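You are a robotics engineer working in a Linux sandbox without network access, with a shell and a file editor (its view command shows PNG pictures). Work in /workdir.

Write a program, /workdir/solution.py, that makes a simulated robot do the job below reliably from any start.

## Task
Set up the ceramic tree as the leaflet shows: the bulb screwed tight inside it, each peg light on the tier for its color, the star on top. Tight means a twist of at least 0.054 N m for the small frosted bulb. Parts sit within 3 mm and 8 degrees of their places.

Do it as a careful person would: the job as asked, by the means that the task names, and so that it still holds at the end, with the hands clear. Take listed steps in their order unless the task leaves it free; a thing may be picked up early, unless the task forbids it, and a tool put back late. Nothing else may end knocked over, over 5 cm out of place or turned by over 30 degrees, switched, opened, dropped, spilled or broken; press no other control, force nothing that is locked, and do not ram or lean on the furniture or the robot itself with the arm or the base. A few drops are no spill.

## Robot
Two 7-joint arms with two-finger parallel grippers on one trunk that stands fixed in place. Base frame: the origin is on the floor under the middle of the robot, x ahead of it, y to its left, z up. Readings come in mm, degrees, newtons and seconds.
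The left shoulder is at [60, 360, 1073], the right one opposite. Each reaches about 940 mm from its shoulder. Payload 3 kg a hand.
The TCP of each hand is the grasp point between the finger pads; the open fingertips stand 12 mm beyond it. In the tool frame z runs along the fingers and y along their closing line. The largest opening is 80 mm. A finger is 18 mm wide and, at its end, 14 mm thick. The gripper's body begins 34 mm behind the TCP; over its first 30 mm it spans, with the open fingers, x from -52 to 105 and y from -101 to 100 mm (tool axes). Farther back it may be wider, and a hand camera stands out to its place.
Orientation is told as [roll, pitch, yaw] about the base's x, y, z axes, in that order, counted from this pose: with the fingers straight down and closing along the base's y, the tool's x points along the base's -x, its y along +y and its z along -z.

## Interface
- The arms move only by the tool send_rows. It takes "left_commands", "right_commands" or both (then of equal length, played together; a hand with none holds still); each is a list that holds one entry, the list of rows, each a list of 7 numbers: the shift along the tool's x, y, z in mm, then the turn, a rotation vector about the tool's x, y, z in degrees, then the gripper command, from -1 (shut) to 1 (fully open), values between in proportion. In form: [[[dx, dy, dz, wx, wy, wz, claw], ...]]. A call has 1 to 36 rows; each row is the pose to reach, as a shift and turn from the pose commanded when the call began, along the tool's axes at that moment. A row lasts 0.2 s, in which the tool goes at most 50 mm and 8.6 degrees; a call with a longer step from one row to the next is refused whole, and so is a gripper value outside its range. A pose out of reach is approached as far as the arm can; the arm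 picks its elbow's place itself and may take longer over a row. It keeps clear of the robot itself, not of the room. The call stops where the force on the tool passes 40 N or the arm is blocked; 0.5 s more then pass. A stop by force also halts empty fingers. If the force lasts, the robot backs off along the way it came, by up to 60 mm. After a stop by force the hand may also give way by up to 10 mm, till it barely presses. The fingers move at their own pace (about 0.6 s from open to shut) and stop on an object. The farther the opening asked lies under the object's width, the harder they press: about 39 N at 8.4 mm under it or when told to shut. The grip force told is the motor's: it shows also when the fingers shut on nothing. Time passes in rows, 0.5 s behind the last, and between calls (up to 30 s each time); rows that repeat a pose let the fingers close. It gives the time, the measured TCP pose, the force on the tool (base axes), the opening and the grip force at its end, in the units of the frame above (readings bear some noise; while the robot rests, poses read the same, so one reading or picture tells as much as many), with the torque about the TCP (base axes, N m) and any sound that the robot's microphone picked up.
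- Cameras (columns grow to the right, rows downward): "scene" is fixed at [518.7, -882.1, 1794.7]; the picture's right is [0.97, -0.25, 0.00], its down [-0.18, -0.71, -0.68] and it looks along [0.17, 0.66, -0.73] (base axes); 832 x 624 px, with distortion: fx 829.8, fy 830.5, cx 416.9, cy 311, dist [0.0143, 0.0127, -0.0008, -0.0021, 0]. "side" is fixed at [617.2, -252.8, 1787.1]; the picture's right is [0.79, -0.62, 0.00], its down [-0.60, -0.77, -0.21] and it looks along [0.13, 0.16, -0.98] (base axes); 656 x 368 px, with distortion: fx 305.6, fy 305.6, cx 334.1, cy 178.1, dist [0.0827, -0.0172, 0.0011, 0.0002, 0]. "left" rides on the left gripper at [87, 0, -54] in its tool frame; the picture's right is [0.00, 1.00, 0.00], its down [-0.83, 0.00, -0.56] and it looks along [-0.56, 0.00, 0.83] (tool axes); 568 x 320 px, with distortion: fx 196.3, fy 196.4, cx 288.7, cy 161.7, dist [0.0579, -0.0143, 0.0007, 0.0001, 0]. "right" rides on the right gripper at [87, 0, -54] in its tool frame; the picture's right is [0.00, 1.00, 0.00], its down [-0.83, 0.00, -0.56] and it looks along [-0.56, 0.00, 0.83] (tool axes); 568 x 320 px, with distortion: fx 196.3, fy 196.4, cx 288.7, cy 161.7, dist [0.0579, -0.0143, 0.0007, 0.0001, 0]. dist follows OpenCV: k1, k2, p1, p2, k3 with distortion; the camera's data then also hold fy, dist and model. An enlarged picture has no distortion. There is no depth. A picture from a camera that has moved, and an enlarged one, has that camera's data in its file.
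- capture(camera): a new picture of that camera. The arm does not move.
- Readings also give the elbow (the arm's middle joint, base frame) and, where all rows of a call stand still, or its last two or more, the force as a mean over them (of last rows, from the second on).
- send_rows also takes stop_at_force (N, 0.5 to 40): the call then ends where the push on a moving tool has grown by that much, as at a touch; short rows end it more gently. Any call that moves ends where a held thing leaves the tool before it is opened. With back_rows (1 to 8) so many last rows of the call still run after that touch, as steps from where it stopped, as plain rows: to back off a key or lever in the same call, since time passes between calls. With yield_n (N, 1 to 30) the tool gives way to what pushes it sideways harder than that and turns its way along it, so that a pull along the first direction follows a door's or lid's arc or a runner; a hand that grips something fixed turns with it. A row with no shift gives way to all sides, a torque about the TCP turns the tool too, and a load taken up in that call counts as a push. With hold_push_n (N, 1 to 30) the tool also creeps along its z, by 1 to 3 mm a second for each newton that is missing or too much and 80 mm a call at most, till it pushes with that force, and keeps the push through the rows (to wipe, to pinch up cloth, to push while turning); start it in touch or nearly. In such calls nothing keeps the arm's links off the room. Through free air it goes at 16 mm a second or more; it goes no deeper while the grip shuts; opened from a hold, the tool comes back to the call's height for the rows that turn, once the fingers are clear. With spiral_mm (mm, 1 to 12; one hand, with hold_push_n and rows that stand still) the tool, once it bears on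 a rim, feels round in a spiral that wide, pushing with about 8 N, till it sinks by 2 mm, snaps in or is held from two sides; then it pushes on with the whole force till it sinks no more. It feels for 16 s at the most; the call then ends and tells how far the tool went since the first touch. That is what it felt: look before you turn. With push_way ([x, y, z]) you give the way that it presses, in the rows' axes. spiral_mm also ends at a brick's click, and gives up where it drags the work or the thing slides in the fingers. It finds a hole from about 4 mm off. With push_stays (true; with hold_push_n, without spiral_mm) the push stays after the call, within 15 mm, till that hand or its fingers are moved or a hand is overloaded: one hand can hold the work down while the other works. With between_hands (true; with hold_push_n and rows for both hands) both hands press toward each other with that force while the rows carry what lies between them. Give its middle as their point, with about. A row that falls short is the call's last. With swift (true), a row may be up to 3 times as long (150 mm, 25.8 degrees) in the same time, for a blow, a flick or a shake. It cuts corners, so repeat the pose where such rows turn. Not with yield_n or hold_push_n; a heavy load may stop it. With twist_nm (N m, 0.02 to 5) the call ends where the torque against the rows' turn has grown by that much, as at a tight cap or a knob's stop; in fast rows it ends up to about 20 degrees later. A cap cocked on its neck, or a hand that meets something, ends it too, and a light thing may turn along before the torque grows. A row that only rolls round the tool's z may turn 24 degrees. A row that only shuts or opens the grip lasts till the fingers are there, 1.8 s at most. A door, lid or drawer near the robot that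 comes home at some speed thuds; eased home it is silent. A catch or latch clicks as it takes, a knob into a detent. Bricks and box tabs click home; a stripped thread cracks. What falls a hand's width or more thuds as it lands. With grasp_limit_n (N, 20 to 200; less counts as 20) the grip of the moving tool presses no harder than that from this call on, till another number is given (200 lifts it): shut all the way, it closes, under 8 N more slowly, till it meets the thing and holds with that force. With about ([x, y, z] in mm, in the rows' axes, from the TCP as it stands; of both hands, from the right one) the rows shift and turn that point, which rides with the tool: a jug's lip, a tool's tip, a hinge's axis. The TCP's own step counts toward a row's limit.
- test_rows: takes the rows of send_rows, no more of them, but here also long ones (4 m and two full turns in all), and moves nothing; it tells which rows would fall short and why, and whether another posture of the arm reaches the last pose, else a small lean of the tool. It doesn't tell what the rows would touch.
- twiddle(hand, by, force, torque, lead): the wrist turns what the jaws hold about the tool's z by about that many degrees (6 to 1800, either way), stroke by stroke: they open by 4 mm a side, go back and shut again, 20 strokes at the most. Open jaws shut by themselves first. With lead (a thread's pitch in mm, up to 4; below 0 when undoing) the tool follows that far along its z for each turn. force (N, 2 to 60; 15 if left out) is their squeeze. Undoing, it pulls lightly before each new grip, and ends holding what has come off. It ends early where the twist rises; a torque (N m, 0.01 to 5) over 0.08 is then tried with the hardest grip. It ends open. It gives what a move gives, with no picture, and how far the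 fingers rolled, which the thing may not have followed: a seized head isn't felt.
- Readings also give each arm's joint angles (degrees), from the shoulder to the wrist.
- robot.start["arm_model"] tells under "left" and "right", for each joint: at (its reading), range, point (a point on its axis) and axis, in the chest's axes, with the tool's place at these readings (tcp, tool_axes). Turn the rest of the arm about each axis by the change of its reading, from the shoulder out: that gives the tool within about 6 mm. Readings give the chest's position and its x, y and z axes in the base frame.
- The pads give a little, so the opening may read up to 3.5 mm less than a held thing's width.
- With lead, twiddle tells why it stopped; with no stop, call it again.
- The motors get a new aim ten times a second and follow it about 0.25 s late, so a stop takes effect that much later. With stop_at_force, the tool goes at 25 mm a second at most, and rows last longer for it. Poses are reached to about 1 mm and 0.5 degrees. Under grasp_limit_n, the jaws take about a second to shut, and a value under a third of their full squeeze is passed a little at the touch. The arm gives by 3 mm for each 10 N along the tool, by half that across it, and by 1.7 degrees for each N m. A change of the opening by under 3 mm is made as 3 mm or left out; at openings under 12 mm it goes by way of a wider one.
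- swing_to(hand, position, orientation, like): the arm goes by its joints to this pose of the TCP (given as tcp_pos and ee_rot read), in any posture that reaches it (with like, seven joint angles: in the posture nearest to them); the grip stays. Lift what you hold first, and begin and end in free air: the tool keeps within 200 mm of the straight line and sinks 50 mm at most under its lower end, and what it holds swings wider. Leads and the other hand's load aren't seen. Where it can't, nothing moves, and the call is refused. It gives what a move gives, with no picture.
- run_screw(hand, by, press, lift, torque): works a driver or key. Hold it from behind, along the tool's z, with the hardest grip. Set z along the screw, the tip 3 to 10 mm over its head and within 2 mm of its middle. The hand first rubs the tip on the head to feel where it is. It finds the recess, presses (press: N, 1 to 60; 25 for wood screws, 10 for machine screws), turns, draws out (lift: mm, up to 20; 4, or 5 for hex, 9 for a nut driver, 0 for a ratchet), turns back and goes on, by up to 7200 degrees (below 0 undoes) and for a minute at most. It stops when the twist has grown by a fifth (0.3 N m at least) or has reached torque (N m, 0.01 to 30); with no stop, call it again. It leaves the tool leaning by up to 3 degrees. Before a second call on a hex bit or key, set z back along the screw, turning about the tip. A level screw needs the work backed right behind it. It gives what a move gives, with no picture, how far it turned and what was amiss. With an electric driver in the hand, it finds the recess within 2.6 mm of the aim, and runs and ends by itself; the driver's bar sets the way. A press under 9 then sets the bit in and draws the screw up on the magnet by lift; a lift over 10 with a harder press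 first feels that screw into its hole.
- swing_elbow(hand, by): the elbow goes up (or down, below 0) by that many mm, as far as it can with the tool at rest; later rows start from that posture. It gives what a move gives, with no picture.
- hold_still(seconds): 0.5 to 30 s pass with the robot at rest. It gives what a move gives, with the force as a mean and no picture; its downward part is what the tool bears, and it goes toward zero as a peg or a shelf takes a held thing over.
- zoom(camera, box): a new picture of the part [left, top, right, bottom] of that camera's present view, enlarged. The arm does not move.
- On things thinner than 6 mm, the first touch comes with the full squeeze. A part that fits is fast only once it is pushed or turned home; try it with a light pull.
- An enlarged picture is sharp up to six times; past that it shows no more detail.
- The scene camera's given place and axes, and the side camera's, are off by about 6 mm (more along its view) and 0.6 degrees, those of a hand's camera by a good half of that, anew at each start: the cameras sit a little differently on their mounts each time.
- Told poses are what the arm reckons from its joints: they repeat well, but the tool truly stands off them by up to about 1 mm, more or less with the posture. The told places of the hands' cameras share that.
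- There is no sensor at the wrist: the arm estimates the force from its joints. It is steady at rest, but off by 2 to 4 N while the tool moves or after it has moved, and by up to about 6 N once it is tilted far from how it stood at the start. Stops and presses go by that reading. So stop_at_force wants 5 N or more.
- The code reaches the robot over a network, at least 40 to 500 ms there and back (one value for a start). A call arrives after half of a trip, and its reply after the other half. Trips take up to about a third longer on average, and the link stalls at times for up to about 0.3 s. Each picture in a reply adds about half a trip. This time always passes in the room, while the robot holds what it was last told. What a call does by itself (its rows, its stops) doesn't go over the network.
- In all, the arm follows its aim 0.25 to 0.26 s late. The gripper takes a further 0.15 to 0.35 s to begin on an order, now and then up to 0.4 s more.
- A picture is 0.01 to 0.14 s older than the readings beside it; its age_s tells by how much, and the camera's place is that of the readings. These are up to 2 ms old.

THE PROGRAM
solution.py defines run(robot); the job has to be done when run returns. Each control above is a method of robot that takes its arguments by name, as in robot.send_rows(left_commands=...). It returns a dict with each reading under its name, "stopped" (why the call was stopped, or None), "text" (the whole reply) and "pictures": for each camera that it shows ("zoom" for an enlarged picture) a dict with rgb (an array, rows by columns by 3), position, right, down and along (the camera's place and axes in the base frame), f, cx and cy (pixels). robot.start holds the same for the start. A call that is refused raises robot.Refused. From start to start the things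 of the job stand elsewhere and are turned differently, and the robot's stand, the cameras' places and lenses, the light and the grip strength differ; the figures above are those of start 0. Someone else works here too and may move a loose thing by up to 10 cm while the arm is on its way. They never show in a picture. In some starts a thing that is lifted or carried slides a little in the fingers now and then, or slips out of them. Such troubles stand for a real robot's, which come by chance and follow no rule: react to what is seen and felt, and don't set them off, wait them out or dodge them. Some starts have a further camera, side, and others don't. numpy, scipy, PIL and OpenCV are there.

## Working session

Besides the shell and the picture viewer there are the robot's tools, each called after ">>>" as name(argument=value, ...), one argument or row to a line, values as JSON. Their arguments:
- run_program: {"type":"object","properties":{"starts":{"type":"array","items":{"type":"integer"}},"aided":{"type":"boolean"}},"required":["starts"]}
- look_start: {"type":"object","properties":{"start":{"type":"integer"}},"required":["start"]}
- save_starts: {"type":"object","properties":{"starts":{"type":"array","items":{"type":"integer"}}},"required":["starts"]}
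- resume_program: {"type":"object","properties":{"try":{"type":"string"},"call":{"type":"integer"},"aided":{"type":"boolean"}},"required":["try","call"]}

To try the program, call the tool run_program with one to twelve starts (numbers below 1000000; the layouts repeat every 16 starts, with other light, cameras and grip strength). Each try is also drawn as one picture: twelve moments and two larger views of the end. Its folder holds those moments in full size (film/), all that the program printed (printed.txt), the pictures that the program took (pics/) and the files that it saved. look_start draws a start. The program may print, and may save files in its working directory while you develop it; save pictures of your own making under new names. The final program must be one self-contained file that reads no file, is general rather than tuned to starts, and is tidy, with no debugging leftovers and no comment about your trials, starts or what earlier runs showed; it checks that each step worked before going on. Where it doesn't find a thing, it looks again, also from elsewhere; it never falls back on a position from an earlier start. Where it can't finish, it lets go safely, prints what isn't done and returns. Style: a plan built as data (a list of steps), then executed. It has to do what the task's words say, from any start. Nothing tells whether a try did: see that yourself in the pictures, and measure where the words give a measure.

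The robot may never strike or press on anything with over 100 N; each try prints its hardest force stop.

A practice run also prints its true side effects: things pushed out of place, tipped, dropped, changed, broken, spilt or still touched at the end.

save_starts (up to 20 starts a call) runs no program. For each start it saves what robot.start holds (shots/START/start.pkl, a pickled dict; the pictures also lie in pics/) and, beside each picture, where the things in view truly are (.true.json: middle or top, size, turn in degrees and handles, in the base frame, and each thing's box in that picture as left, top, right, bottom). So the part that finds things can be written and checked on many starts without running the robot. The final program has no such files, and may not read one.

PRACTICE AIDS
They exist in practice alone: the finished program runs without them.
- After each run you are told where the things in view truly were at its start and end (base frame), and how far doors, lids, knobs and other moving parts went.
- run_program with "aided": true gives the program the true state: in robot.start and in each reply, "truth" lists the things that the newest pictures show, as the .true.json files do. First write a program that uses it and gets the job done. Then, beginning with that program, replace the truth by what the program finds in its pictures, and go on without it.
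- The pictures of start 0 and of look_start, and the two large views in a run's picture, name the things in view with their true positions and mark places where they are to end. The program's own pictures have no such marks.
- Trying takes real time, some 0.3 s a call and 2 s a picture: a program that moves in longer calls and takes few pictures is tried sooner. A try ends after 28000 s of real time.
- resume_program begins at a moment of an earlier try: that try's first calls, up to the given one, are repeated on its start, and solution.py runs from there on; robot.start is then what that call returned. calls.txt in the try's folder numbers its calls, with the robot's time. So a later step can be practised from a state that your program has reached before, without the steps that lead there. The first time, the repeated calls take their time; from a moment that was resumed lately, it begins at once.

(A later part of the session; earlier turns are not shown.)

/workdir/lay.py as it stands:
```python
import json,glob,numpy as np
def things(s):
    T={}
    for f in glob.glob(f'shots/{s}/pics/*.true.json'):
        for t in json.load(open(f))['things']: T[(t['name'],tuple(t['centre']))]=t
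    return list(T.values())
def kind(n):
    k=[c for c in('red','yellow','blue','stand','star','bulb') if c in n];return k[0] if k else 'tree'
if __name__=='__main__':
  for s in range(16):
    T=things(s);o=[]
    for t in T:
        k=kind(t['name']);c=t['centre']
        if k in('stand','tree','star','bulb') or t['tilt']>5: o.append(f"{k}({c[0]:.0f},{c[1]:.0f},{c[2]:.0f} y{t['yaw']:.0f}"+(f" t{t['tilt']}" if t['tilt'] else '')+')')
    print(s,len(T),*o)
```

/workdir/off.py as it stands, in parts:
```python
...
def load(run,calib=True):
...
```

```bash
cd /workdir && cat src/d_arms.py && cat mock.py
```

```text
# ------------------------------------------------------------------------------------------------ arms

UPPER_ARM, FOREARM, WRIST_OFFSET, HAND_LENGTH = 326.6, 392.7, 88.0, 207.0
WIDE_BOX = [133, 34, 445, 210]      # the part of a hand's picture that shows the table but not the fingers
FINGER_BOX = [194, 196, 384, 303]   # the part that shows the fingers


class Trouble(Exception):
    """Something did not go as planned."""


def camera_of(picture):
    camera = frame(picture["position"])
    camera[:3, :3] = Rotation.from_matrix(np.transpose([picture[way] for way in ("right", "down", "along")])).as_matrix()
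    return camera


class Hand:
    """One arm with its gripper and camera."""

    def __init__(self, robot, name):
        self.robot, self.name, self.side = robot, name, 1 if name == "left" else -1
        self.shoulder = np.add(robot.start["chest position"], robot.start["arm_model"][name]["point"][1])
        self.home = tool_frame(self.shoulder + [430, 90 * self.side, 30])
        self.note(robot.start)
        self.aim = self.tool    # the pose that the arm holds to, which is what rows count from
        self.lens = robot.start["pictures"][name]
        self.mount = inv(self.tool) @ camera_of(self.lens)
        self.gain = self.home_joints = None
        self.opening = min(self.width, 80.0)
        self.grip = Grip(np.eye(4), 0, air=50)
        self.load = self.grasp = self.source = None
        self.way_out, self.mishaps = [], []

    def note(self, reply):
        self.reply = reply
        self.tool = tool_frame(self.reading("tcp_pos"), self.reading("ee_rot"))
        self.width = float(self.reading("width"))

    def reading(self, name):
        return np.array(self.reply[f"{self.name}_{name}"], float)

    def call(self, control, **arguments):
        try:
            reply = getattr(self.robot, control)(**arguments)
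        except self.robot.Refused as refusal:
            raise Trouble(f"{control} was refused: {refusal}") from refusal
        if "clock" in reply:
            self.note(reply)
        return reply

    def wrist(self, tools, swing=0.0):
        """Roughly where the wrist joint is for these tool poses, and its axis; the arm may swing it round the tool."""
        along = axis_of(tools)
        flange = place_of(tools) - HAND_LENGTH * along
        axis = unit(np.cross(flange - self.shoulder, along))
        axis = axis * np.cos(np.radians(swing)) + np.cross(along, axis) * np.sin(np.radians(swing))
        return flange - WRIST_OFFSET * np.cross(along, axis), axis

    def joints(self, tools):
        """Roughly where the wrist and the elbow are for these tool poses."""
        wrist = self.wrist(tools)[0] - self.shoulder
        span, line = norm(wrist, axis=-1, keepdims=True), unit(wrist)
        run = (UPPER_ARM ** 2 - FOREARM ** 2 + span ** 2) / (2 * span)
        elbow = line * run + unit(UP - line * line[..., 2:]) * np.sqrt(np.maximum(UPPER_ARM ** 2 - run ** 2, 0))
        return self.shoulder + wrist, self.shoulder + elbow

    def middle_yaw(self, tools):
        """The yaw at which the last joint is in the middle of its range."""
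        return bearing(place_of(tools) - self.shoulder) - 45 * self.side

    def roll(self, tools):
        return wrapped(bearing(-tools[..., :3, 0]) - self.middle_yaw(tools))

    def strain(self, tools):
        """How awkward these poses are for the arm: near 0 at ease, infinite out of reach."""
        wrist, elbow = self.joints(tools)
        span, roll = norm(wrist - self.shoulder, axis=-1), np.abs(self.roll(tools))
        forward = np.sum(axis_of(tools) * unit((wrist - self.shoulder) * [1, 1, 0]), axis=-1)
        bend = elevation(wrist - elbow) + np.degrees(np.arctan2(-axis_of(tools)[..., 2], forward)) - 12
        cost = np.interp(span, [680, 704, 716], [0, 0.6, 2]) + (roll / 150) ** 4 + np.maximum(5 - bend, 0) / 50
        return np.where((span < 716) & (roll < 152) & (bend > -24), cost, np.inf)

    @contextmanager
    def minding(self, tool):
        """Remembers this tool pose if there is trouble."""
        try:
            yield
        except Trouble:
            self.mishaps.append(tool)
            raise

    def wariness(self, tools):
        """A cost for poses like those at which something went wrong before."""
        gaps = [apart(tools, mishap) for mishap in self.mishaps]
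        return sum(1.2 * np.exp(-(shift / 25) ** 2 - (turn / 20) ** 2) for shift, turn in gaps)

    def path(self, stops, step, turn):
        """Poses on eased straight legs from the first stop through the others, at most `step` and `turn` apart."""
        stops = np.array(stops)
        values = np.c_[place_of(stops), orientation_of(stops)[:, :2], self.middle_yaw(stops) + self.roll(stops)]
        legs = []
        for start, end in zip(values, values[1:]):
            count = int(1.5 * max(norm(end[:3] - start[:3]) / step, norm(end[3:] - start[3:]) / turn)) + 1
            share = np.arange(1, count + 1)[:, None] / count
            legs.append(start + (end - start) * share ** 2 * (3 - 2 * share))
        values = np.vstack(legs)
        poses = shifted(np.tile(np.eye(4), (len(values), 1, 1)), values[:, :3])
        poses[:, :3, :3] = Rotation.from_euler("xyz", values[:, 3:], degrees=True).as_matrix()
        return poses @ FINGERS_DOWN

    def rows(self, poses):
        relative = inv(self.aim) @ np.array(poses)
        turns = Rotation.from_matrix(relative[:, :3, :3]).as_rotvec(degrees=True)
        for before, turn in zip(turns, turns[1:]):
            if norm(turn - before) > 180:
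                turn -= 360 * unit(turn)
        return np.c_[place_of(relative), turns, np.full(len(turns), self.opening / 40 - 1)]

    def act(self, control, **arguments):
        """Runs a control after which the arm holds to where it has come."""
        reply = self.call(control, **arguments)
        self.aim = self.tool
        return reply

    def send(self, poses, **options):
        """Sends poses as rows, and tells why the arm stopped if it did."""
        short = max(apart(self.tool, poses[-1])) < 25
        stopped = self.act("send_rows", **{f"{self.name}_commands": [self.rows(poses).tolist()]}, **options)["stopped"]
        if not (stopped or "hold_push_n" in options):
            if short or self.force() > 7:
                self.aim = poses[-1]
            elif self.miss(poses[-1]) < 2.5:
                self.aim = blend(poses[-1], self.tool, 0.25)
        return stopped

    def can_follow(self, stops):
        poses = self.path([self.tool, *stops], 60, 25)
        rows = self.rows(poses)[np.unique(np.linspace(0, len(poses) - 1, 36).round().astype(int))]
        with suppress(Trouble):
            reply = self.call("test_rows", **{f"{self.name}_commands": [rows.tolist()]})
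            return f"{self.name} hand would fall short" not in reply
        return True

    def force(self):
        return norm(self.reading("contact_force"))

    def miss(self, tool):
        return norm(place_of(self.tool) - place_of(tool))

    def at_home(self):
        return max(apart(self.tool, self.home)) < 13

    def move(self, *stops, speed=40.0, exact=False):
        """Goes through the stops at up to `speed` mm a row; if `exact`, it makes up for what it missed the last by."""
        poses = [*self.path([self.tool, *stops], speed, 8.0), stops[-1], stops[-1]]
        while poses:
            count = np.sum(np.cumsum(norm(self.rows(poses[:36])[:, 3:6], axis=1) > 170) == 0)
            stopped = self.send(poses[:count])
            if self.load and (self.width < 3 or "left the tool" in (stopped or "")):
                kind, self.load = self.load.kind, None
                raise Trouble(f"the {kind} part slipped out of the fingers")
            if stopped or self.miss(poses[count - 1]) > 12 or self.force() > 22:
                raise Trouble(f"the {self.name} arm was held up")
            poses = poses[count:]
        if exact and self.miss(stops[-1]) > 1.1:
            self.aim = self.tool
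            self.send([stops[-1]] * 2)

    def feel_to(self, tool):
        """Goes slowly to a pose, or till the tool touches something."""
        self.send(self.path([self.tool, tool], max(3, self.miss(tool) / 20), 8.0), stop_at_force=7)

    def set_fingers(self, opening, **options):
        self.opening = opening
        self.send([self.aim] * 4, **options)

    def ease_posture(self):
        """At home: brings the joints back to how they first stood there."""
        joints = self.reading("joint angles")
        if self.home_joints is None:
            self.home_joints = joints
        elif np.abs(joints - self.home_joints).max() > 15:
            self.act("swing_to", hand=self.name, position=place_of(self.home).tolist(), orientation=[0, 0, 0],
                     like=self.home_joints.tolist())

    def zoom(self, box):
        picture = self.call("zoom", camera=self.name, box=[int(round(side)) for side in box])["pictures"]["zoom"]
        if self.gain is None:
            self.gain = 1 / table_colour(picture["rgb"].astype(np.float32))
        load = Part(self.load.kind, self.tool @ self.grasp).hulls() if self.load else []
        return View(picture, self.tool @ self.mount, self.tool, self.gain, self.width, load)

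    def look(self, points, margin):
        """An enlarged picture that shows these points and `margin` mm round them."""
        local = carry(inv(self.tool @ self.mount), points)
        scale = self.lens["f"] / np.maximum(local[:, 2:], 30)
        pixels = local[:, :2] * scale + [self.lens["cx"], self.lens["cy"]]
        low, high = (pixels - margin * scale).min(0), (pixels + margin * scale).max(0)
        size = np.array(self.lens["rgb"].shape[1::-1])
        half = size * np.clip(np.max((high - low) / size), 1 / 6, 1) / 2
        middle = np.clip((low + high) / 2, half, size - half)
        return self.zoom([*(middle - half), *(middle + half)])

    def calibrate(self):
        """Finds how the camera truly sits on the gripper, and tells whether that worked."""
        if self.gain is None:
            self.zoom(WIDE_BOX)
        mount, agreed = true_mount(self.zoom(FINGER_BOX))
        if agreed > 0.6:
            self.mount = mount
        return agreed > 0.6
import sys,time,pickle,glob,json
SRC=''.join(open(f).read() for f in sorted(glob.glob('src/*.py')))
exec(SRC)
import lay
np.set_printoptions(precision=1,suppress=True,linewidth=170)
class Mock:
    class Refused(Exception): pass
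    def __init__(s,n):
        s.start=pickle.load(open(f'shots/{n}/start.pkl','rb'));s.r={k:v for k,v in s.start.items() if k!='pictures'};s.r['stopped']=None;s.calls=0;s.rows=0
    def send_rows(s,left_commands=None,right_commands=None,**k):
        h='left' if left_commands else 'right';R=np.array((left_commands or right_commands)[0]);assert len(R)<=36
        d=np.diff(np.vstack([np.zeros(7),R]),axis=0);rot=Rotation.from_rotvec(np.vstack([np.zeros(3),R[:,3:6]]),degrees=True)
        assert norm(d[:,:3],axis=1).max()<=50 and np.degrees((rot[:-1].inv()*rot[1:]).magnitude()).max()<=8.6,d
        T=tool_frame(s.r[h+'_tcp_pos'],s.r[h+'_ee_rot']);M=frame(R[-1,:3]);M[:3,:3]=rot[-1].as_matrix();T=T@M
        s.r=dict(s.r);s.r[h+'_tcp_pos']=place_of(T);s.r[h+'_ee_rot']=orientation_of(T);hand=[x for x in s.job.hands if x.name==h][0]
        s.r[h+'_width']=max((R[-1,6]+1)*40,hand.grip.width);s.r[h+'_contact_force']=[0,0,0];s.r[h+'_ft_torque']=[0,0,.2*(R[-1,6]<-.9)];s.calls+=1;s.rows+=len(R);return s.r
    def test_rows(s,**k): return {}
    def twiddle(s,by,**k): return {**s.r,'fingers rolled':by}
def true_parts(n):
    out=[]
    for t in lay.things(n):
        k=lay.kind(t['name']);c=np.array(t['centre'],float);H={'stand':24,'tree':98.5,'star':29.5,'bulb':26.5}.get(k,19.5)
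        if t['tilt']<5: p=frame([*c[:2],t['foot_top_z'][0]],yaw=t['yaw'])
        else: p=frame(c,pitch=t['tilt'],yaw=AXES.get((n,k),0))@frame(-H*UP)
        out.append(Part(k,p))
    return out
def fill(s,sc):
    P,G=sc;s.parts=[Part(k,p) for k,p in P];g=Ground.__new__(Ground);g.__dict__.update(G);s.ground=g
    B=[]
    for b in G['boards']:
        x=Board.__new__(Board);x.__dict__.update(b);B.append(x)
    g.boards=B;g.far_end=max(p.middle[0] for p in s.parts)+85;s.level(g.height)
if __name__=='__main__':
  SC=pickle.load(open('tmp/scenes.pkl','rb'))
  for n in map(int,sys.argv[1].split(',')):
    rob=Mock(n);t0=time.time();LOG=[]
    oi=Job.__init__
    def init(s,r): oi(s,r);rob.job=s
    Job.__init__=init
    Hand.zoom=lambda s,box:None;Hand.calibrate=lambda s:True
    def identify(s,views):
        if s.scene.parts: return True
        fill(s.scene,SC[n]);return True
    Job.identify=identify;Job.locate=lambda *a,**k:None;Job.check_load=lambda *a:None
    Job.sits_well=lambda *a:True;Job.bulb_excess=lambda s:(s.look_round(s.scene.one('bulb')),0)[1];Job.height_over=lambda *a:0
    class V: eye=np.zeros(3)
    Hand.zoom=lambda s,box:V
    op=Job.pick
    def pick(s,m):
        T=m.take;G=m.goal@m.grip.tool
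        LOG.append(f"{m.hand.name[0].upper()}{m.part.kind[:4]}{'>' if m.base else '~'}{m.cost:.1f}")
        if len(sys.argv)>2: print(f'  {time.time()-t0:5.1f}',m.hand.name,m.part.kind,'seat' if m.base else 'PARK',place_of(T),orientation_of(T),'->',place_of(G),orientation_of(G),'%.2f'%m.cost,m.grip.skew)
        return op(s,m)
    Job.pick=pick
    run(rob);Job.pick=op;Job.__init__=oi
    j=rob.job;print(n,'OK' if j.mounted('star') else 'FAIL','site',j.site,'t%.0f'%(time.time()-t0),'calls',rob.calls,'rows',rob.rows,*LOG)
```

```bash
cd /workdir && cat src/f_scene.py; cat mc.py
```

```text
# ------------------------------------------------------------------------------------------------ planning

COUNTS = {"star": 1, "bulb": 1, **{tier.colour: tier.holes for tier in TIERS[:3]}}
LOOKS = (80.0, 25.0)        # how far back from its grip a part is looked at
LEAD_IN = [(0, 0, 32), (5, 26, 32), (10, 52, 32)]     # the way back from over a seat to where it is first looked at
RETREAT = 55.0
VANTAGE_LEANS = [(0, False), (20, False), (35, False), (25, True), (45, True)]
TIGHT = 3.5                 # the cost from which on a move leaves little room


@dataclass(eq=False)
class Move:
    """A planned transfer; `spin` turns the part's frame as the grip needs it, and `goal` is for that frame."""
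    hand: Hand
    part: Part
    grip: Grip
    spin: np.ndarray
    goal: np.ndarray
    base: Part
    cost: float

    @property
    def take(self):
        return self.part.pose @ self.spin @ self.grip.approach

    @property
    def give(self):
        return self.goal @ self.grip.tool

    @property
    def hover(self):
        return hover_over(self.part, self.base)


def hover_over(part, base):
    if base and part.base is base:
        return 5.0
    return HANDLING[part.kind].heights[0] if base else 12.0


class Scene:
    """What is known about the things on the table, and which moves that allows."""

    def __init__(self, hands):
        self.hands, self.parts, self.ground = hands, [], None

    def one(self, kind):
        for part in self.parts:
            if part.kind == kind:
                return part
        raise Trouble(f"no {kind} is in sight")

    def loose(self, *kinds):
        return [part for part in self.parts if part.kind in kinds and part.base is None]

    def riders(self, part):
        return [rider for other in self.parts if other.base is part for rider in (other, *self.riders(other))]

    def set_pose(self, part, pose):
        for rider in self.riders(part):
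            rider.pose = pose @ inv(part.pose) @ rider.pose
        part.pose = pose

    def level(self, height):
        """Sets the table's height, and lets the parts that are about there rest on it, on a board or in its holes."""
        self.ground.height = height
        for part in self.parts:
            standing = (0, BOARD_HIGH - STEM) if part.kind in PEG_COLOURS else (0,)
            for rise in standing if part.upright else (0, BOARD_LOW, BOARD_HIGH):
                if part.base is None and abs(height + rise - part.lowest()) < 4.4:
                    self.set_pose(part, shifted(part.pose, (height + rise - part.lowest()) * UP))

    @contextmanager
    def supposing(self, poses=(), without=()):
        """For a while, some parts are elsewhere and others are gone."""
        before = [(part, part.pose) for part in self.parts]
        for part, pose in poses:
            self.set_pose(part, pose)
        self.parts = [part for part in self.parts if part not in without]
        try:
            yield
        finally:
            self.parts = [part for part, _ in before]
            for part, pose in before:
                part.pose = pose

    def space(self, carried=None):
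        """The space among the parts; for a carried part, without it, what it bears and what it turns in."""
        gone = [carried, *self.riders(carried)] if carried else []
        if carried and carried.kind == "tree" and carried.base:
            gone += [carried.base, *self.riders(carried.base)]
        return Space(self.ground, [part for part in self.parts if part not in gone])

    def seats(self, kind, tight=True):
        """The part that takes one of this kind, and the poses in it that are still free.

        A peg's pose tells from which side the hand comes: from straight outside, or if `tight` also from farther round.
        """
        if kind == "bulb":
            return self.one("stand"), self.one("stand").pose @ frame(BULB_LOOSE * UP) @ SPINS
        if kind == "tree":
            return self.one("stand"), self.one("stand").pose @ frame(TREE_SEAT * UP) @ SPINS[::2]
        tree, tier = self.one("tree"), next(tier for tier in TIERS if tier.colour == kind)
        taken = [place_of(inv(tree.pose) @ part.pose) for part in self.riders(tree)]
        feet = [foot for foot in tier.mouths() - STEM * UP if all(norm(foot - other) > 15 for other in taken)]
        if kind == "star":
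            return tree, tree.pose @ frame(feet[0]) @ SPINS[::12]
        asides = range(-45, 46, 15) if tight else (-14, -7, 0, 7, 14)
        return tree, tree.pose @ np.array([frame(foot, yaw=bearing(-foot) + aside) for foot in feet for aside in asides])

    def seat_near(self, part):
        """The free seat that a loose part may be in, to judge by where it is; None if there is none."""
        _, seats = self.seats(part.kind)
        gaps = norm(carry(seats, [part.shape.middle * UP])[:, 0] - part.middle, axis=1)
        return seats[np.argmin(gaps + apart(seats, part.pose)[1] / 1000)] if gaps.min() < 16 else None

    def footing(self, base):
        """The frame that a place to set a part down keeps to: the base's, or else the table's."""
        return base.pose if base else frame(self.ground.height * UP)

    @staticmethod
    def pick_costs(space, hand, grip, kind, poses):
        lift = HANDLING[kind].lift
        stops = [(back, 0) for back in (80, 55, 30, 15, 0)] + [(0, lift / 2), (0, lift)]
        return space.cost(hand, grip, poses @ grip.approach, stops, load_balls(kind, inv(grip.tool)))

    @staticmethod
    def place_costs(space, hand, grip, kind, goals, hover):
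        stops = [(RETREAT, 0), (RETREAT / 2, 0), (0, 0), (0, hover / 2), (0, hover)]
        if kind not in BIG_PARTS:
            stops += [np.add(stop, (0, hover, 0)) for stop in LEAD_IN]
        return space.cost(hand, grip, goals @ grip.tool, stops, load_balls(kind, inv(grip.tool)))

    def holds(self, part, direct=True):
        """Yields, the better grips first, each (hand, grip, poses, costs) with which the part can be picked up."""
        space = self.space(part)
        for grip in HANDLING[part.kind].grips(part.upright, direct):
            poses = equal_poses(part, levelled=not grip.direct)
            for hand in self.hands:
                costs = self.pick_costs(space, hand, grip, part.kind, poses)
                if np.isfinite(costs).any():
                    yield hand, grip, poses[np.isfinite(costs)], costs[np.isfinite(costs)]

    def ready(self, part):
        """Whether the part can be picked up so that it can go straight to its seat."""
        return any(costs.min() < 2 for _, _, _, costs in self.holds(part))

    def moves(self, part, goals, base=None):
        """The ways to bring a part to one of the goals, the best first."""
        space, found = self.space(part), []
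        for hand, grip, poses, picks in self.holds(part, direct=base is not None):
            if found and grip.handicap > min(move.cost for move in found):
                break
            aims = goals @ levelling(part) if grip.levels else goals
            places = self.place_costs(space, hand, grip, part.kind, aims, hover_over(part, base))
            turns = hand.roll(poses @ grip.approach)[:, None] - hand.roll(aims @ grip.tool)
            costs = grip.handicap + picks[:, None] + places + np.abs(turns) / 500
            for pick, place in zip(*np.unravel_index(np.argsort(costs, axis=None)[:3], costs.shape)):
                if np.isfinite(costs[pick, place]):
                    found.append(Move(hand, part, grip, inv(part.pose) @ poses[pick], aims[place], base, costs[pick, place]))
        return sorted(found, key=lambda move: move.cost)

    def vantages(self, part):
        """Up to two (hand, tool pose) from which a small part is in plain sight, from different sides."""
        space, options = self.space(part), []
        for hand, (lean, flipped) in itertools.product(self.hands, VANTAGE_LEANS):
            tools = backed(frame(part.middle) @ SPINS[::2] @ hold(lean, 0, flipped=flipped), LOOKS[0])
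            sight = balls_at(np.linspace(place_of(hand.mount), LOOKS[0] * UP, 14, endpoint=False), 2)
            ways = unit(part.middle - place_of(tools @ hand.mount))
            costs = space.cost(hand, hand.grip, tools, [(0, 0)], sight) + np.abs(elevation(ways) + 40) / 50
            options += [option for option in zip(costs, ways, itertools.repeat(hand), tools) if np.isfinite(option[0])]
        if not options:
            return []
        _, way, hand, tool = min(options, key=lambda option: option[0])
        second = min(options, key=lambda option: option[0] + 3 * abs(option[1] @ way - 0.4) + 0.6 * (option[2] is not hand))
        return [(hand, tool), second[2:]]

    def seat_moves(self, part, tight=True):
        base, seats = self.seats(part.kind, tight)
        return [move for move in self.moves(part, seats, base) if tight or move.cost < TIGHT]

    def way(self, move):
        """All stops of a move from where its hand is now; None if things are in the way."""
        hand, grip, part = move.hand, move.grip, move.part
        take, give = move.take, move.give
        lifted, aimed = backed(take, rise=lift_of(move)), first_aim(give, part.kind, move.hover)
        there = self.space().route(hand, grip, hand.tool, backed(take, LOOKS[0]))
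        over = there and self.space(part).route(hand, grip, lifted, aimed, load_balls(part.kind, inv(grip.tool)))
        return over and [*there, take, lifted, *over, give, backed(give, RETREAT)]

    def best_turn(self, parts, tight):
        """A pose of the tree on its stand that lets one of these parts be set in, with many more seats in reach."""
        tree, kind = self.one("tree"), parts[0].kind
        usable = {(hand, grip) for part in parts for hand, grip, _, _ in itertools.islice(self.holds(part), 4)}

        def merit(pose):
            with self.supposing([(tree, pose)]):
                space, (_, seats) = self.space(), self.seats(kind, tight)
                costs = np.min([self.place_costs(space, hand, grip, kind, seats, HANDLING[kind].heights[0])
                                for hand, grip in usable], axis=0)
                _, holes = np.unique(place_of(seats).round(), axis=0, return_inverse=True)
            return sum(max(0.0, 1 - costs[holes == hole].min() / 5) for hole in set(holes))

        poses = frame(place_of(tree.pose), yaw=yaw_of(tree.base.pose)) @ SPINS[::2]
        turns = np.abs(wrapped(yaw_of(poses) - yaw_of(tree.pose)))
        merits = np.array([merit(pose) if usable and turn > 15 else 0 for pose, turn in zip(poses, turns)])
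        for k in [k for k in np.argsort(turns / 2000 - merits) if merits[k] > 0][:4]:
            with self.supposing([(tree, poses[k])]):
                if any(self.way(move) for part in parts for move in self.seat_moves(part, tight)[:3]):
                    return poses[k]
        return None

    def finished(self, site):
        """Supposes the stand at the site with the tree on it, unless they are there already."""
        stand, tree = self.one("stand"), self.one("tree")
        there = tree.base and norm(place_of(tree.pose) - place_of(stand.pose)) < TREE_SEAT + 10
        return self.supposing([] if there else [(stand, frame(site)), (tree, frame(site + TREE_SEAT * UP))])

    def screw_moves(self):
        """The ways to take the bulb from above with room to turn it, the best first."""
        bulb, found = self.one("bulb"), []
        space, poses = self.space(bulb), frame(place_of(bulb.pose)) @ SPINS
        for hand in self.hands:
            costs = space.cost(hand, SCREW_GRIP, poses @ SCREW_GRIP.tool, [(80, 0), (40, 0), (0, 0), (-8, 0)])
            costs = np.max([np.roll(costs, step) for step in range(-1, 11)], axis=0)
            found += [Move(hand, bulb, SCREW_GRIP, inv(bulb.pose) @ pose, pose, None, cost)
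                      for pose, cost in zip(poses, costs) if np.isfinite(cost)]
        return sorted(found, key=lambda move: move.cost)

    def suits(self, site):
        """Whether the whole job can be done with the stand at this site, once the small parts are out of the way."""
        stand, tree, bulb, star = (self.one(kind) for kind in ("stand", "tree", "bulb", "star"))
        with self.supposing(without=self.loose(*PEG_COLOURS)):
            with self.supposing([(stand, frame(site)), (bulb, frame(site + BULB_LOOSE * UP))]):
                if not (self.screw_moves() and self.moves(tree, self.seats("tree")[1], stand)):
                    return False
                with self.finished(site):
                    if not self.ready(star):
                        return False
            with self.supposing(without=[bulb]):
                return norm(site - place_of(stand.pose)) < 10 or bool(self.moves(stand, frame(site) @ SPINS))

    def spots(self, step):
        """Places all over the table, with their level distances from the shoulders."""
        spots = lattice((220, step), (480, step), (0, 1)) + [self.hands[0].shoulder[0] + 620, 0, self.ground.height]
        return spots, cdist(spots[:, :2], [hand.shoulder[:2] for hand in self.hands])

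    def choose_site(self):
        """A place for the stand that both arms can work at, with as few small parts to clear away as can be."""
        stand, small = self.one("stand"), self.loose("bulb", *PEG_COLOURS)
        spots, reach = self.spots(10)
        spots[np.argmin(norm(spots - place_of(stand.pose), axis=1))] = place_of(stand.pose)
        good = (reach.min(1) < 765) & (reach.max(1) < 860) & (self.ground.inside(spots) > 80)
        spots, reach = spots[good], reach[good]
        with self.supposing(without=[stand, *self.riders(stand), *small]):
            room = self.space().room(spots)
        offsets = np.array([part.middle for part in small]).reshape(-1, 1, 3)[..., :2] - spots[:, :2]
        gaps = norm(offsets, axis=2)
        cost = np.sum((gaps < 108) + 0.6 * ((gaps < 200) & (offsets[..., 0] > 20)), axis=0)
        cost += np.maximum(reach - 720, 0).sum(1) / 100 + np.maximum(90 - room, 0) / 20
        cost += norm(spots - place_of(stand.pose), axis=1) > 1
        for k in [k for k in np.argsort(cost) if room[k] > 71][:60]:
            if self.suits(spots[k]):
                return spots[k]
        raise Trouble("there is no room for the stand")

    def resting_places(self, hand):
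        """Tool poses at which the held part rests as it did before: at free spots if it is small, and where it was."""
        tool, pose, _ = hand.source
        before, space = Part(hand.load.kind, pose), self.space(hand.load)
        spots, reach = self.spots(20)
        spots = spots[(space.room(spots) > 50) & (self.ground.inside(spots) > 60) & (reach.min(1) < 760)]
        if before.kind in BIG_PARTS or not len(spots):
            return [tool]
        rest = shifted(tool, -np.r_[before.middle[:2], before.lowest()])
        nearest = spots[np.argsort(norm(spots - place_of(hand.tool), axis=1))[:30]]
        tools = np.vstack([frame(spot) @ SPINS[::2] @ rest for spot in nearest])
        costs = space.cost(hand, hand.grip, tools, [(0, 2), (0, 40), (35, 2)]) + apart(tools, hand.tool)[1] / 90
        return [*(tools[k] for k in np.argsort(costs)[:3] if np.isfinite(costs[k])), tool]

    def parking_moves(self, part, site, avoid=()):
        """The ways to set a small part down, as it stands or lies, where it will be ready for the tree."""
        if not any(self.holds(part, direct=False)):
            return []
        spots, reach = self.spots(20)
        good = (reach.min(1) < 790) & (self.ground.inside(spots) > (35 if part.upright else 60)) & (norm(spots - site, axis=1) > 125)
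        spots, reach = spots[good], reach[good]
        room = self.space(part).room(spots)
        cost = norm(spots - part.middle, axis=1) / 200 + np.maximum(60 - room, 0) / 15 + np.maximum(reach.min(1) - 720, 0) / 50
        for place in (part.middle, *part.past, *avoid):
            cost += np.maximum(110 - norm(spots - place, axis=1), 0) / 20
        face = 0 if HANDLING[part.kind].round else np.copysign(90, part.pose[2, 1])
        rest = np.eye(4) if part.upright else frame(pitch=90) @ frame(-part.shape.middle * UP, yaw=face)
        rest = shifted(rest, -lowest_point(rest, part.shape.balls) * UP)
        for k in [k for k in np.argsort(cost) if room[k] > 32][:25]:
            goals = frame(spots[k]) @ SPINS @ rest
            with self.supposing([(self.one("stand"), frame(site))]) if part.kind == "bulb" else self.finished(site):
                space = self.space(part)
                later = np.min([self.pick_costs(space, hand, grip, part.kind, goals) for hand in self.hands
                                for grip in HANDLING[part.kind].grips(part.upright, True)], axis=0)
            later = np.max([np.roll(later, turn) for turn in (-1, 0, 1)], axis=0)
            moves = self.moves(part, goals[later < 1.6]) if later.min() < 1.6 else []
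            if moves:
                return moves
        return []

    def unmounting_moves(self, parts, site, origin):
        """The ways to set the tree aside, where it first stood or on the bare table, so that a part can be parked."""
        tree = self.one("tree")
        spots, reach = self.spots(20)
        spots = spots[(self.space(tree).room(spots) > 95) & (self.ground.inside(spots) > 60) & (reach.min(1) < 760)]
        spots = spots[norm(spots - site, axis=1) > 200]
        for spot in [origin, *spots[np.argsort(-cdist(spots, [parts[0].middle])[:, 0])[::8][:4]]]:
            with self.supposing([(tree, frame(spot))]):
                clear = all(norm((part.middle - spot)[:2]) > 75 for part in self.loose(*COUNTS))
                helps = clear and any(self.parking_moves(part, site) for part in parts)
            moves = self.moves(tree, frame(spot) @ SPINS[::2]) if helps else []
            if moves:
                return moves
        return []


def load_balls(kind, grasp):
    """The balls of a held part in the tool's frame."""
    return Part(kind, grasp).balls()


def lift_of(move):
    if move.part.base:
        return move.hover if move.base else HANDLING[move.part.kind].heights[0]
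    return HANDLING[move.part.kind].lift


def first_aim(give, kind, hover):
    """Where the carrying ends: over the goal for the big parts, with a view of it for the small ones."""
    over = backed(give, rise=hover)
    return over if kind in BIG_PARTS else backed(over, *LEAD_IN[-1])
"""drop Monte-Carlo: mc.py snap | mc.py run seed count [mode]"""
exec(open('mock.py').read().split("if __name__")[0])
import copy,os
SC=pickle.load(open('tmp/scenes.pkl','rb'))
class V: eye=np.zeros(3)
Hand.zoom=lambda s,box:V;Hand.calibrate=lambda s:True
Job.locate=lambda *a,**k:None;Job.check_load=lambda *a:None
Job.sits_well=lambda *a:True;Job.bulb_excess=lambda s:0;Job.height_over=lambda *a:0
Job.identify=lambda s,v:True;Job.survey=lambda s:setattr(s,'surveyed',True);Job.look_round=lambda s,p:[V]
LOG=[];op=Job.pick;SNAP=[];VERB=os.environ.get('V')
def state(j): return dict(site=j.site,tight=j.tight,parts=[(p.kind,p.pose,j.scene.parts.index(p.base) if p.base else None) for p in j.scene.parts],h=j.scene.ground.height)
def make(n,st=None):
    rob=Mock(n);j=Job(rob);rob.job=j;fill(j.scene,SC[n]);j.calibrate();j.surveyed=True;j.tree_origin=place_of(j.scene.one('tree').pose)
    if st:
        P=[Part(k,p,examined=True) for k,p,b in st['parts']]
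        for p,(_,_,b) in zip(P,st['parts']): p.base=None if b is None else P[b]
        j.scene.parts=P;j.site=st['site'];j.tight=st['tight']
    return j
def pick(s,m):
    LOG.append(f"{m.hand.name[0].upper()}{m.part.kind[:4]}{'>' if m.base else '~'}{m.cost:.1f}")
    if VERB: print('   ',LOG[-1],place_of(m.take),orientation_of(m.take),'->',place_of(m.give),orientation_of(m.give))
    if m.part.kind not in BIG_PARTS: SNAP.append((state(s),s.scene.parts.index(m.part),place_of(m.take),place_of(m.give)))
    return op(s,m)
Job.pick=pick
def go(j,until,most=25):
    plan=plan_for(j);tr=0
    for _ in range(most):
        step=next((s for s in plan if not s.done()),None)
        if step is None or until(): return True
        try: step.act()
        except Trouble as t:
            LOG.append('!'+str(t).replace(' ','_'));tr+=1;j.recover()
            if tr>1: return False
    return False
def rest(j,part,xy,head,tilt,rng):
    s=j.scene;g=s.ground
    if part.kind=='star': R=frame(yaw=head)@frame(pitch=90)@frame(yaw=90)
    else: R=frame(pitch=tilt if part.kind!='bulb' else 98,yaw=head)
    R=R@frame(-part.shape.middle*UP);R=shifted(R,-lowest_point(R,part.shape.balls)*UP)
    gone=[part];others=np.vstack([g.balls()[1:]]+[p.balls() for p in s.parts if p not in gone])
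    for k in range(400):
        at=xy+(rng.normal(size=2)*k*0.12 if k else 0)
        for z in (0,BOARD_LOW,BOARD_HIGH):
            loc=[carry(inv(b.pose),[*at,0])[:2] for b in g.boards]
            top=max([0]+[BOARD_LOW for b,l in zip(g.boards,loc) if np.all(abs(l)<b.half)]+[BOARD_HIGH for b,l in zip(g.boards,loc) if np.all(abs(l-b.filling[b.filling[:,2]>10][:,:2].mean(0))<np.ptp(b.filling[b.filling[:,2]>10][:,:2],axis=0)/2+2)])
            if z!=top: continue
            part.pose=shifted(R,[*at,g.height+z]);B=part.balls()
            if (cdist(B[:,:3],others[:,:3])-B[:,3:]-others[:,3]).min()>-0.8 and all(norm(at-place_of(p.pose)[:2])>45 for p in s.parts if p.kind in BIG_PARTS): return z
    return None
def case(seed,mode=''):
    S=pickle.load(open('tmp/snaps.pkl','rb'));rng=np.random.default_rng(seed)
    while True:
        n,(st,k,a,b)=S[rng.integers(len(S))];kind=st['parts'][k][0]
        if mode in('bulb','star') and kind!=mode or mode in('near','peg') and kind not in PEG_COLOURS: continue
        j=make(n,st);part=j.scene.parts[k];d=(b-a)[:2];xy=a[:2]+unit(d)*min(rng.uniform(0,170),norm(d))+rng.normal(size=2)*35
        if mode=='near':
            if not j.mounted('tree'): continue
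            t=rng.uniform(0,6.28);xy=place_of(j.scene.one('stand').pose)[:2]+rng.uniform(70,140)*np.array([np.cos(t),np.sin(t)])
        if j.scene.ground.inside(np.r_[xy,0])[0]<8: continue
        z=rest(j,part,xy,rng.uniform(0,360),rng.choice([87,93,93,109]),rng)
        if z is not None: return n,j,part,z
if __name__=='__main__' and sys.argv[1]=='snap':
    out=[]
    for n in range(16):
        j=make(n);LOG.clear();SNAP.clear();t=time.time();ok=go(j,lambda:False,120);out+=[(n,x) for x in SNAP];print(n,ok,'%.0f'%(time.time()-t),*LOG,flush=True)
    pickle.dump(out,open('tmp/snaps.pkl','wb'))
elif __name__=='__main__':
    seeds=list(map(int,sys.argv[2].split(','))) if sys.argv[3]=='0' else range(int(sys.argv[2]),int(sys.argv[2])+int(sys.argv[3]))
    for seed in seeds:
        n,j,part,z=case(seed,sys.argv[4] if len(sys.argv)>4 else '');LOG.clear();t=time.time();m=part.middle;off=(m-place_of(j.scene.one('stand').pose))[:2];hd=bearing(axis_of(part.pose));tm=j.mounted('tree')
        ok=go(j,lambda:part.base is not None or (part.kind in PEG_COLOURS and j.mounted('tree') and j.scene.ready(part) and not j.mounted(part.kind) and len(j.scene.loose(part.kind))>1) ,45)
        print(seed,'OK  ' if ok else 'FAIL','L%d'%n,part.kind,m[:2].round(),'z',z,'head %.0f'%hd,'tilt %.0f'%tilt_of(part.pose),'off r%.0f b%.0f'%(norm(off),bearing(off)),'T' if tm else '-','%.0fs'%(time.time()-t),*LOG[-6:],flush=True)
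```

```bash
cd /workdir && cat src/c_search.py && python3 - <<'E'
import pickle,numpy as np
np.set_printoptions(precision=0,suppress=True,linewidth=200)
SC=pickle.load(open('tmp/scenes.pkl','rb'))
P,G=SC[3]
print([(k,p[:3,3]) for k,p in P]);print({k:(v.shape if hasattr(v,'shape') else v if k!='boards' else [{a:getattr(b,'shape',b) for a,b in x.items()} for x in v]) for k,v in G.items()})
E
```

```text
# ------------------------------------------------------------------------------------------------ searching

LOOKS_LIKE = {"yellow": ("yellow", "star", "bulb"), "brass": ("yellow", "star"), "white": ("stand", "tree"),
              "red": ("red",), "blue": ("blue",)}


class Evidence:
    """What some pictures tell about new parts, given the parts that are known already."""

    def __init__(self, views, known):
        self.views = views
        self.stencils = [(part.kind, view, view.stencil(part.hulls(), 2)) for part in known for view in views]
        self.stencils += [("fingers", view, view.stencil(view.fingers(), 3)) for view in views]

    def covered(self, view, kinds=None):
        layers = [mask for kind, owner, mask in self.stencils if owner is view and (kinds is None or kind in kinds)]
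        return np.max(layers, axis=0) if layers else np.zeros(view.size, np.uint8)

    def support(self, colour, balls):
        """How fully the balls lie in patches of the colour (0 to 1), and in how many pictures that could be told."""
        total, count = np.zeros(balls.shape[:-1]), np.zeros(balls.shape[:-1])
        for view in self.views:
            pixels = view.project(balls[..., :3])
            fill = view.sample(view.thickness(colour), pixels) / view.scale(balls[..., :3]) / balls[..., 3]
            telling = view.sample(self.covered(view, LOOKS_LIKE[colour]), pixels) == 0
            telling &= (view.sample(self.covered(view), pixels) == 0) | (fill > 0.3)
            total += np.where(telling, np.minimum(fill, 1), 0)
            count += telling
        return total, count

    def score(self, shape, poses):
        """How well the shape at each of the poses is borne out (0 to 1)."""
        scores = []
        for colour, cores in shape.cores:
            centres = carry(poses, cores[:, :3])
            balls = np.concatenate([centres, np.broadcast_to(cores[:, 3:], centres.shape[:-1] + (1,))], axis=-1)
            total, count = (values.mean(-1) for values in self.support(colour, balls))
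            scores.append(total / (np.maximum(count, min(2, len(self.views))) + 0.15))
        return np.min(scores, axis=0)

    def seeds(self, shape, heights):
        """Places where the thickest spot of such a shape may be."""
        colour, cores = shape.cores[0]
        radius, places = cores[:, 3].max(), []
        for view in self.views:
            thickness = view.thickness(colour)
            crest = (thickness > 0.93 * ndimage.maximum_filter(thickness, 5)) & (thickness > 1.5)
            rows, columns = np.nonzero(crest & (self.covered(view, LOOKS_LIKE[colour]) == 0))
            _, chosen = np.unique(rows // 3 * 10000 + columns // 3, return_index=True)
            rows, columns = rows[chosen], columns[chosen]
            rays = view.rays(np.c_[columns, rows])
            points = view.eye + rays[:, None] * ((heights - view.eye[2]) / rays[:, 2:])[..., None]
            size = thickness[rows, columns][:, None] / view.scale(points) / radius
            places.append(points[(size > 0.55) & (size < 2.4) & (rays[:, 2:] < 0)])
        places = np.vstack(places)
        total, count = self.support(colour, balls_at(places, radius))
        merit = total / (np.maximum(count, min(2, len(self.views))) + 0.5)
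        order = np.argsort(-merit)
        order = order[merit[order] > 0.4]
        _, chosen = np.unique(np.round(places[order] / 3), axis=0, return_index=True)
        return places[order[np.sort(chosen)]]


def attitudes(kind):
    """The ways a part may stand or lie, each with a small handicap if it is an unusual one."""
    spins = range(0, 180, 15) if kind == "star" else [0]
    options = [(frame(yaw=spin), 0.0) for spin in spins]
    for tilt, handicap in ((30, 0.1), (60, 0.1), (90, 0.03), (105, 0.05)):
        options += [(frame(pitch=tilt, yaw=way) @ frame(yaw=90), handicap) for way in range(0, 360, 15)]
    poses, handicaps = zip(*options)
    return np.array(poses), np.array(handicaps)


def search(kind, count, views, known, table, floors):
    """Up to `count` small parts of this kind in the pictures that rest between two heights over the table."""
    shape, found = SHAPES[kind], []
    turns, handicaps = attitudes(kind)
    turns = turns @ frame(-shape.middle * UP)
    drops = lowest_point(turns, shape.balls) - table
    heights = np.arange(floors[0] - drops.max(), floors[1] - drops.min(), 1.5)
    while len(found) < count:
        evidence = Evidence(views, known + found)
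        seeds = evidence.seeds(shape, heights)[:16000 // len(turns)]
        rests = seeds[:, 2:] + drops
        seed, turn = np.nonzero((rests > floors[0]) & (rests < floors[1]))
        if not len(seed):
            break
        poses = shifted(turns[turn], seeds[seed])
        scores = evidence.score(shape, poses) - handicaps[turn]
        if scores.max() < 0.5:
            break
        order = np.argsort(-scores)
        _, firsts = np.unique(tilt_of(poses[order]).round(), return_index=True)
        options = []
        for k in order[np.sort(firsts)]:
            if scores[k] > scores.max() - 0.2 and all(merit < scores[k] + 0.9 for merit, _ in options):
                part = Part(kind, poses[k])
                part.pose, agreed = fit_resting(views, part, known + found, table, 4, 3.5)
                options.append((scores[k] + agreed, part))
        merit, part = max(options, key=lambda option: option[0])
        if merit < 1:
            break
        found.append(part)
    return found


def search_near(views, part, others, table):
    """A stand-in for the part where close views show it, if it has moved a little; None if they don't show it."""
    if part.kind in BIG_PARTS:
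        edges, offsets = edges_of(part, views, others), lattice((18, 2), (18, 2), (0, 1))
        results = [best_shift(views, edges, part.pose @ frame(yaw=turn), offsets, 1.5) for turn in np.arange(-15, 15, 2.5)]
        return Part(part.kind, max(results, key=lambda result: result[0])[1])
    floor = part.lowest() - table
    known = [other for other in others if other is not part]
    return next(iter(search(part.kind, 1, views, known, table, (-3, floor + 30))), None)


def hole_darkness(views, tree):
    """How dark the places of the tree's holes are against the glaze round them."""
    total = 0.0
    for view, tier in itertools.product(views, TIERS[:3]):
        mouths = carry(tree, tier.mouths())
        mouths = mouths[np.sum(unit(mouths - place_of(tree) - tier.hole_height * UP) * unit(view.eye - mouths), 1) > -0.1]
        light = view.rgb[..., 1]
        inside = view.sample(light, view.project(mouths[:, None] + ring(1, -1, 4))).mean(1)
        around = view.sample(light, view.project(mouths[:, None] + ring(5.3, 0, 10)))
        total += np.nansum(np.clip(1 - inside / (np.sort(around, axis=1)[:, 2] + 0.01), 0, 0.5))
    return total


def search_tree(views, foot_heights, known):
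    """The tree, found by its green body and then by its rims; None if the pictures don't show it."""
    eyes = np.mean([view.eye for view in views], axis=0)
    spots = lattice((500, 10), (700, 10), (0, 1)) + [eyes[0] + 200, eyes[1], np.mean(foot_heights)]
    body = np.vstack([ring(45, 45, 6), ring(30, 90, 5), ring(15, 135, 4), [[0, 0, 175]]])
    seen = np.array([view.sample(cv2.blur(view.mask("green").astype(np.float32), (15, 15)),
                                 view.project(spots[:, None] + body)) for view in views])
    green = np.nansum(seen, axis=(0, 2)) / (np.isfinite(seen).sum((0, 2)) + len(body))
    if green.max() < 0.2:
        return None
    spot = spots[green > 0.9 * green.max()].mean(0)
    views = [views[k] for k in np.argsort(-np.nansum(seen[:, np.argmax(green)], axis=1))[:3]]
    offsets = np.vstack([lattice((24, 3), (24, 3), (0, 1)) + (height - spot[2]) * UP for height in foot_heights])

    def edges(view, pose):
        for colour, points, normals in rim_edges(view, Part("tree", pose), np.zeros(view.size, np.uint8)):
            yield colour, points[::3], normals[::3]

    _, pose = max((best_shift(views, edges, frame(spot, yaw=yaw), offsets, 2.5) for yaw in range(0, 180, 5)),
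                  key=lambda result: result[0])
    tree = Part("tree", pose)
    pose, agreed = fit_resting(views, tree, known, foot_heights[0], 4, 3.5)
    pose = max((pose, pose @ frame(yaw=180)), key=lambda option: hole_darkness(views, option))
    return Part("tree", pose) if agreed > 0.45 else None


def search_stand(views, foot_heights):
    """The stand, found by its ring of red dots; None if the pictures don't show it."""
    cell, size, border = 2.5, np.array([400, 560]), 24
    corner = np.r_[np.mean([view.eye for view in views], axis=0)[:2] + [200, 0] - cell * size / 2, 0]
    specks = [cv2.morphologyEx(view.contrast("red"), cv2.MORPH_TOPHAT, np.ones((9, 9), np.uint8)) for view in views]
    specks = [cv2.GaussianBlur(cv2.dilate(np.clip(image / 0.2 - 0.4, 0, 1), None), (0, 0), 1) for image in specks]
    square = np.float32([[0, 0], [1, 0], [1, 1], [0, 1]]) * 60 + size / 2
    options = []
    for height in foot_heights:
        points = corner + np.c_[square * cell, np.full(4, height + STAND_DOTS[0, 2])]
        plan = sum(cv2.warpPerspective(image, cv2.getPerspectiveTransform(
            np.float32(view.project(points)), np.float32(square)), tuple(size)) for view, image in zip(views, specks))
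        plan = np.sqrt(plan.T.clip(max=3))
        for yaw in np.arange(0, 30, 2.5):
            starts = np.round(carry(frame(yaw=yaw), STAND_DOTS)[:, :2] / cell).astype(int) + border
            score = sum(plan[x:x + size[0] - 2 * border, y:y + size[1] - 2 * border] for x, y in starts)
            best = np.add(np.unravel_index(np.argmax(score), score.shape), border)
            options.append((score.max() / len(STAND_DOTS), frame(corner + [*best * cell, height], yaw=yaw)))
    score, pose = max(options, key=lambda option: option[0])
    stand = Part("stand", pose)
    stand.pose, _ = fit_resting(views, stand, (), pose[2, 3], 3, 2.5)
    return stand if score > 1 else None


class Board:
    """A flat wooden board with a raised block on it."""

    def __init__(self, pose, half, block_shift, block_half):
        self.pose, self.half = pose, half
        self.filling = np.vstack([slab(half, BOARD_LOW), slab(block_half, BOARD_HIGH) + [block_shift, 0, 0, 0]])

    def balls(self):
        return balls_at(carry(self.pose, self.filling[:, :3]), self.filling[:, 3])


def slab(half, top):
    """Balls that fill a slab."""
    def grid(inset, step):
        spans = [np.linspace(inset - side, side - inset, int(2 * side / step) + 2) for side in half]
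        return np.array([(x, y, top - inset) for x in spans[0] for y in spans[1]])

    edge = grid(2, 3.0)
    return np.vstack([balls_at(edge[np.any(np.abs(edge[:, :2]) > half - 2.1, axis=1)], 2.6), balls_at(grid(8, 8.0), 8.5)])


class Ground:
    """The table top and the wooden boards on it, from what the pictures show between the parts."""
    CELL = 2.0

    def __init__(self, views, parts, height):
        self.height = height
        middles = np.array([part.middle for part in parts])
        self.far_end = middles[:, 0].max() + 85
        self.corner = middles[:, :2].min(0) - 220
        counts = ((middles[:, :2].max(0) + 220 - self.corner) / self.CELL).astype(int)
        self.top = self.outline(self.share(views, parts, "table", counts, 0) > 0.6)
        self.boards = [self.board(pose, half, parts) for pose, half in self.rectangles(views, parts)]

    def share(self, views, parts, colour, counts, rise):
        """For each cell, the share of the pictures with a free view of it that show it in this colour."""
        cells = self.corner + self.CELL * np.stack(np.mgrid[:counts[0], :counts[1]], axis=-1)
        points, evidence = np.dstack([cells, np.full(counts, self.height + rise)]), Evidence(views, parts)
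        votes = np.array([view.sample(np.where(evidence.covered(view), np.nan, view.mask(colour)), view.project(points))
                          for view in views])
        return np.nansum(votes, axis=0) / np.maximum(np.isfinite(votes).sum(0), 1)

    def outline(self, bare):
        """For each cell, how far it lies inside the table's edge."""
        labels, _ = ndimage.label(ndimage.binary_opening(bare, iterations=4))
        largest = labels == np.argmax(np.bincount(labels[labels > 0]))
        top = cv2.fillConvexPoly(np.zeros(bare.shape, np.uint8), cv2.convexHull(cv2.findNonZero(np.uint8(largest))), 1)
        return ndimage.distance_transform_edt(np.pad(top, 1))[1:-1, 1:-1] * self.CELL

    def rectangles(self, views, parts):
        """Yields the pose and the half size of each large patch of wood on the table."""
        wood = self.share(views, parts, "wood", self.top.shape, BOARD_LOW) > 0.7
        labels, count = ndimage.label(ndimage.binary_opening(wood, iterations=2) & (self.top > 3))
        for label in range(1, count + 1):
            cells = self.corner + self.CELL * np.argwhere(labels == label)
            if len(cells) * self.CELL ** 2 > 12000:
                middle, size, turn = cv2.minAreaRect(cells.astype(np.float32))
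                yield frame([*middle, 0], yaw=turn + 90 * (size[0] < size[1])), np.sort(size)[::-1] / 2 + 1

    @staticmethod
    def board(pose, half, parts):
        """The tree's board, with the star's block at one end, or else the pegs' board."""
        stars = [carry(inv(pose), part.middle) for part in parts if part.kind == "star"]
        if stars and np.all(np.abs(stars[0][:2]) < half):
            return Board(pose, half, np.sign(stars[0][0]) * (half[0] - 31), np.array([21, 83]))
        return Board(pose, half, 0, half - 13)

    def follow_boards(self, views, parts):
        """Notes where the boards are now, as far as the pictures show them whole."""
        for (pose, half), board in itertools.product(self.rectangles(views, parts), self.boards):
            if np.abs(half - board.half).max() < 5 and norm(place_of(pose) - place_of(board.pose)) < 130:
                turn = wrapped(yaw_of(pose) - yaw_of(board.pose), 180)
                board.pose = frame(place_of(pose), yaw=yaw_of(board.pose) + turn)

    def balls(self):
        return np.vstack([np.zeros((1, 4))] + [board.balls() for board in self.boards]) + [0, 0, self.height, 0]

    def inside(self, points):
        """How far the points lie inside the table's edge."""
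        cells = (np.atleast_2d(points)[:, :2] - self.corner) / self.CELL
        return ndimage.map_coordinates(self.top, cells.T, order=1)
[('stand', array([847.,  75., 751.])), ('tree', array([783., 289., 757.])), ('star', array([619., 281., 762.])), ('bulb', array([591., 186., 762.])), ('red', array([ 648., -206.,  751.])), ('red', array([ 646., -254.,  751.])), ('red', array([ 819., -266.,  751.])), ('red', array([656.,   5., 751.])), ('red', array([ 725., -119.,  764.])), ('yellow', array([ 725., -169.,  764.])), ('yellow', array([562.,  83., 751.])), ('yellow', array([ 774., -119.,  765.])), ('yellow', array([718.,  99., 751.])), ('blue', array([ 577., -109.,  751.])), ('blue', array([603.,  22., 751.])), ('blue', array([ 775., -169.,  764.]))]
{'height': (), 'far_end': (), 'corner': (2,), 'top': (362, 497), 'boards': [{'pose': (4, 4), 'half': (2,), 'filling': (1709, 4)}, {'pose': (4, 4), 'half': (2,), 'filling': (1595, 4)}]}
```

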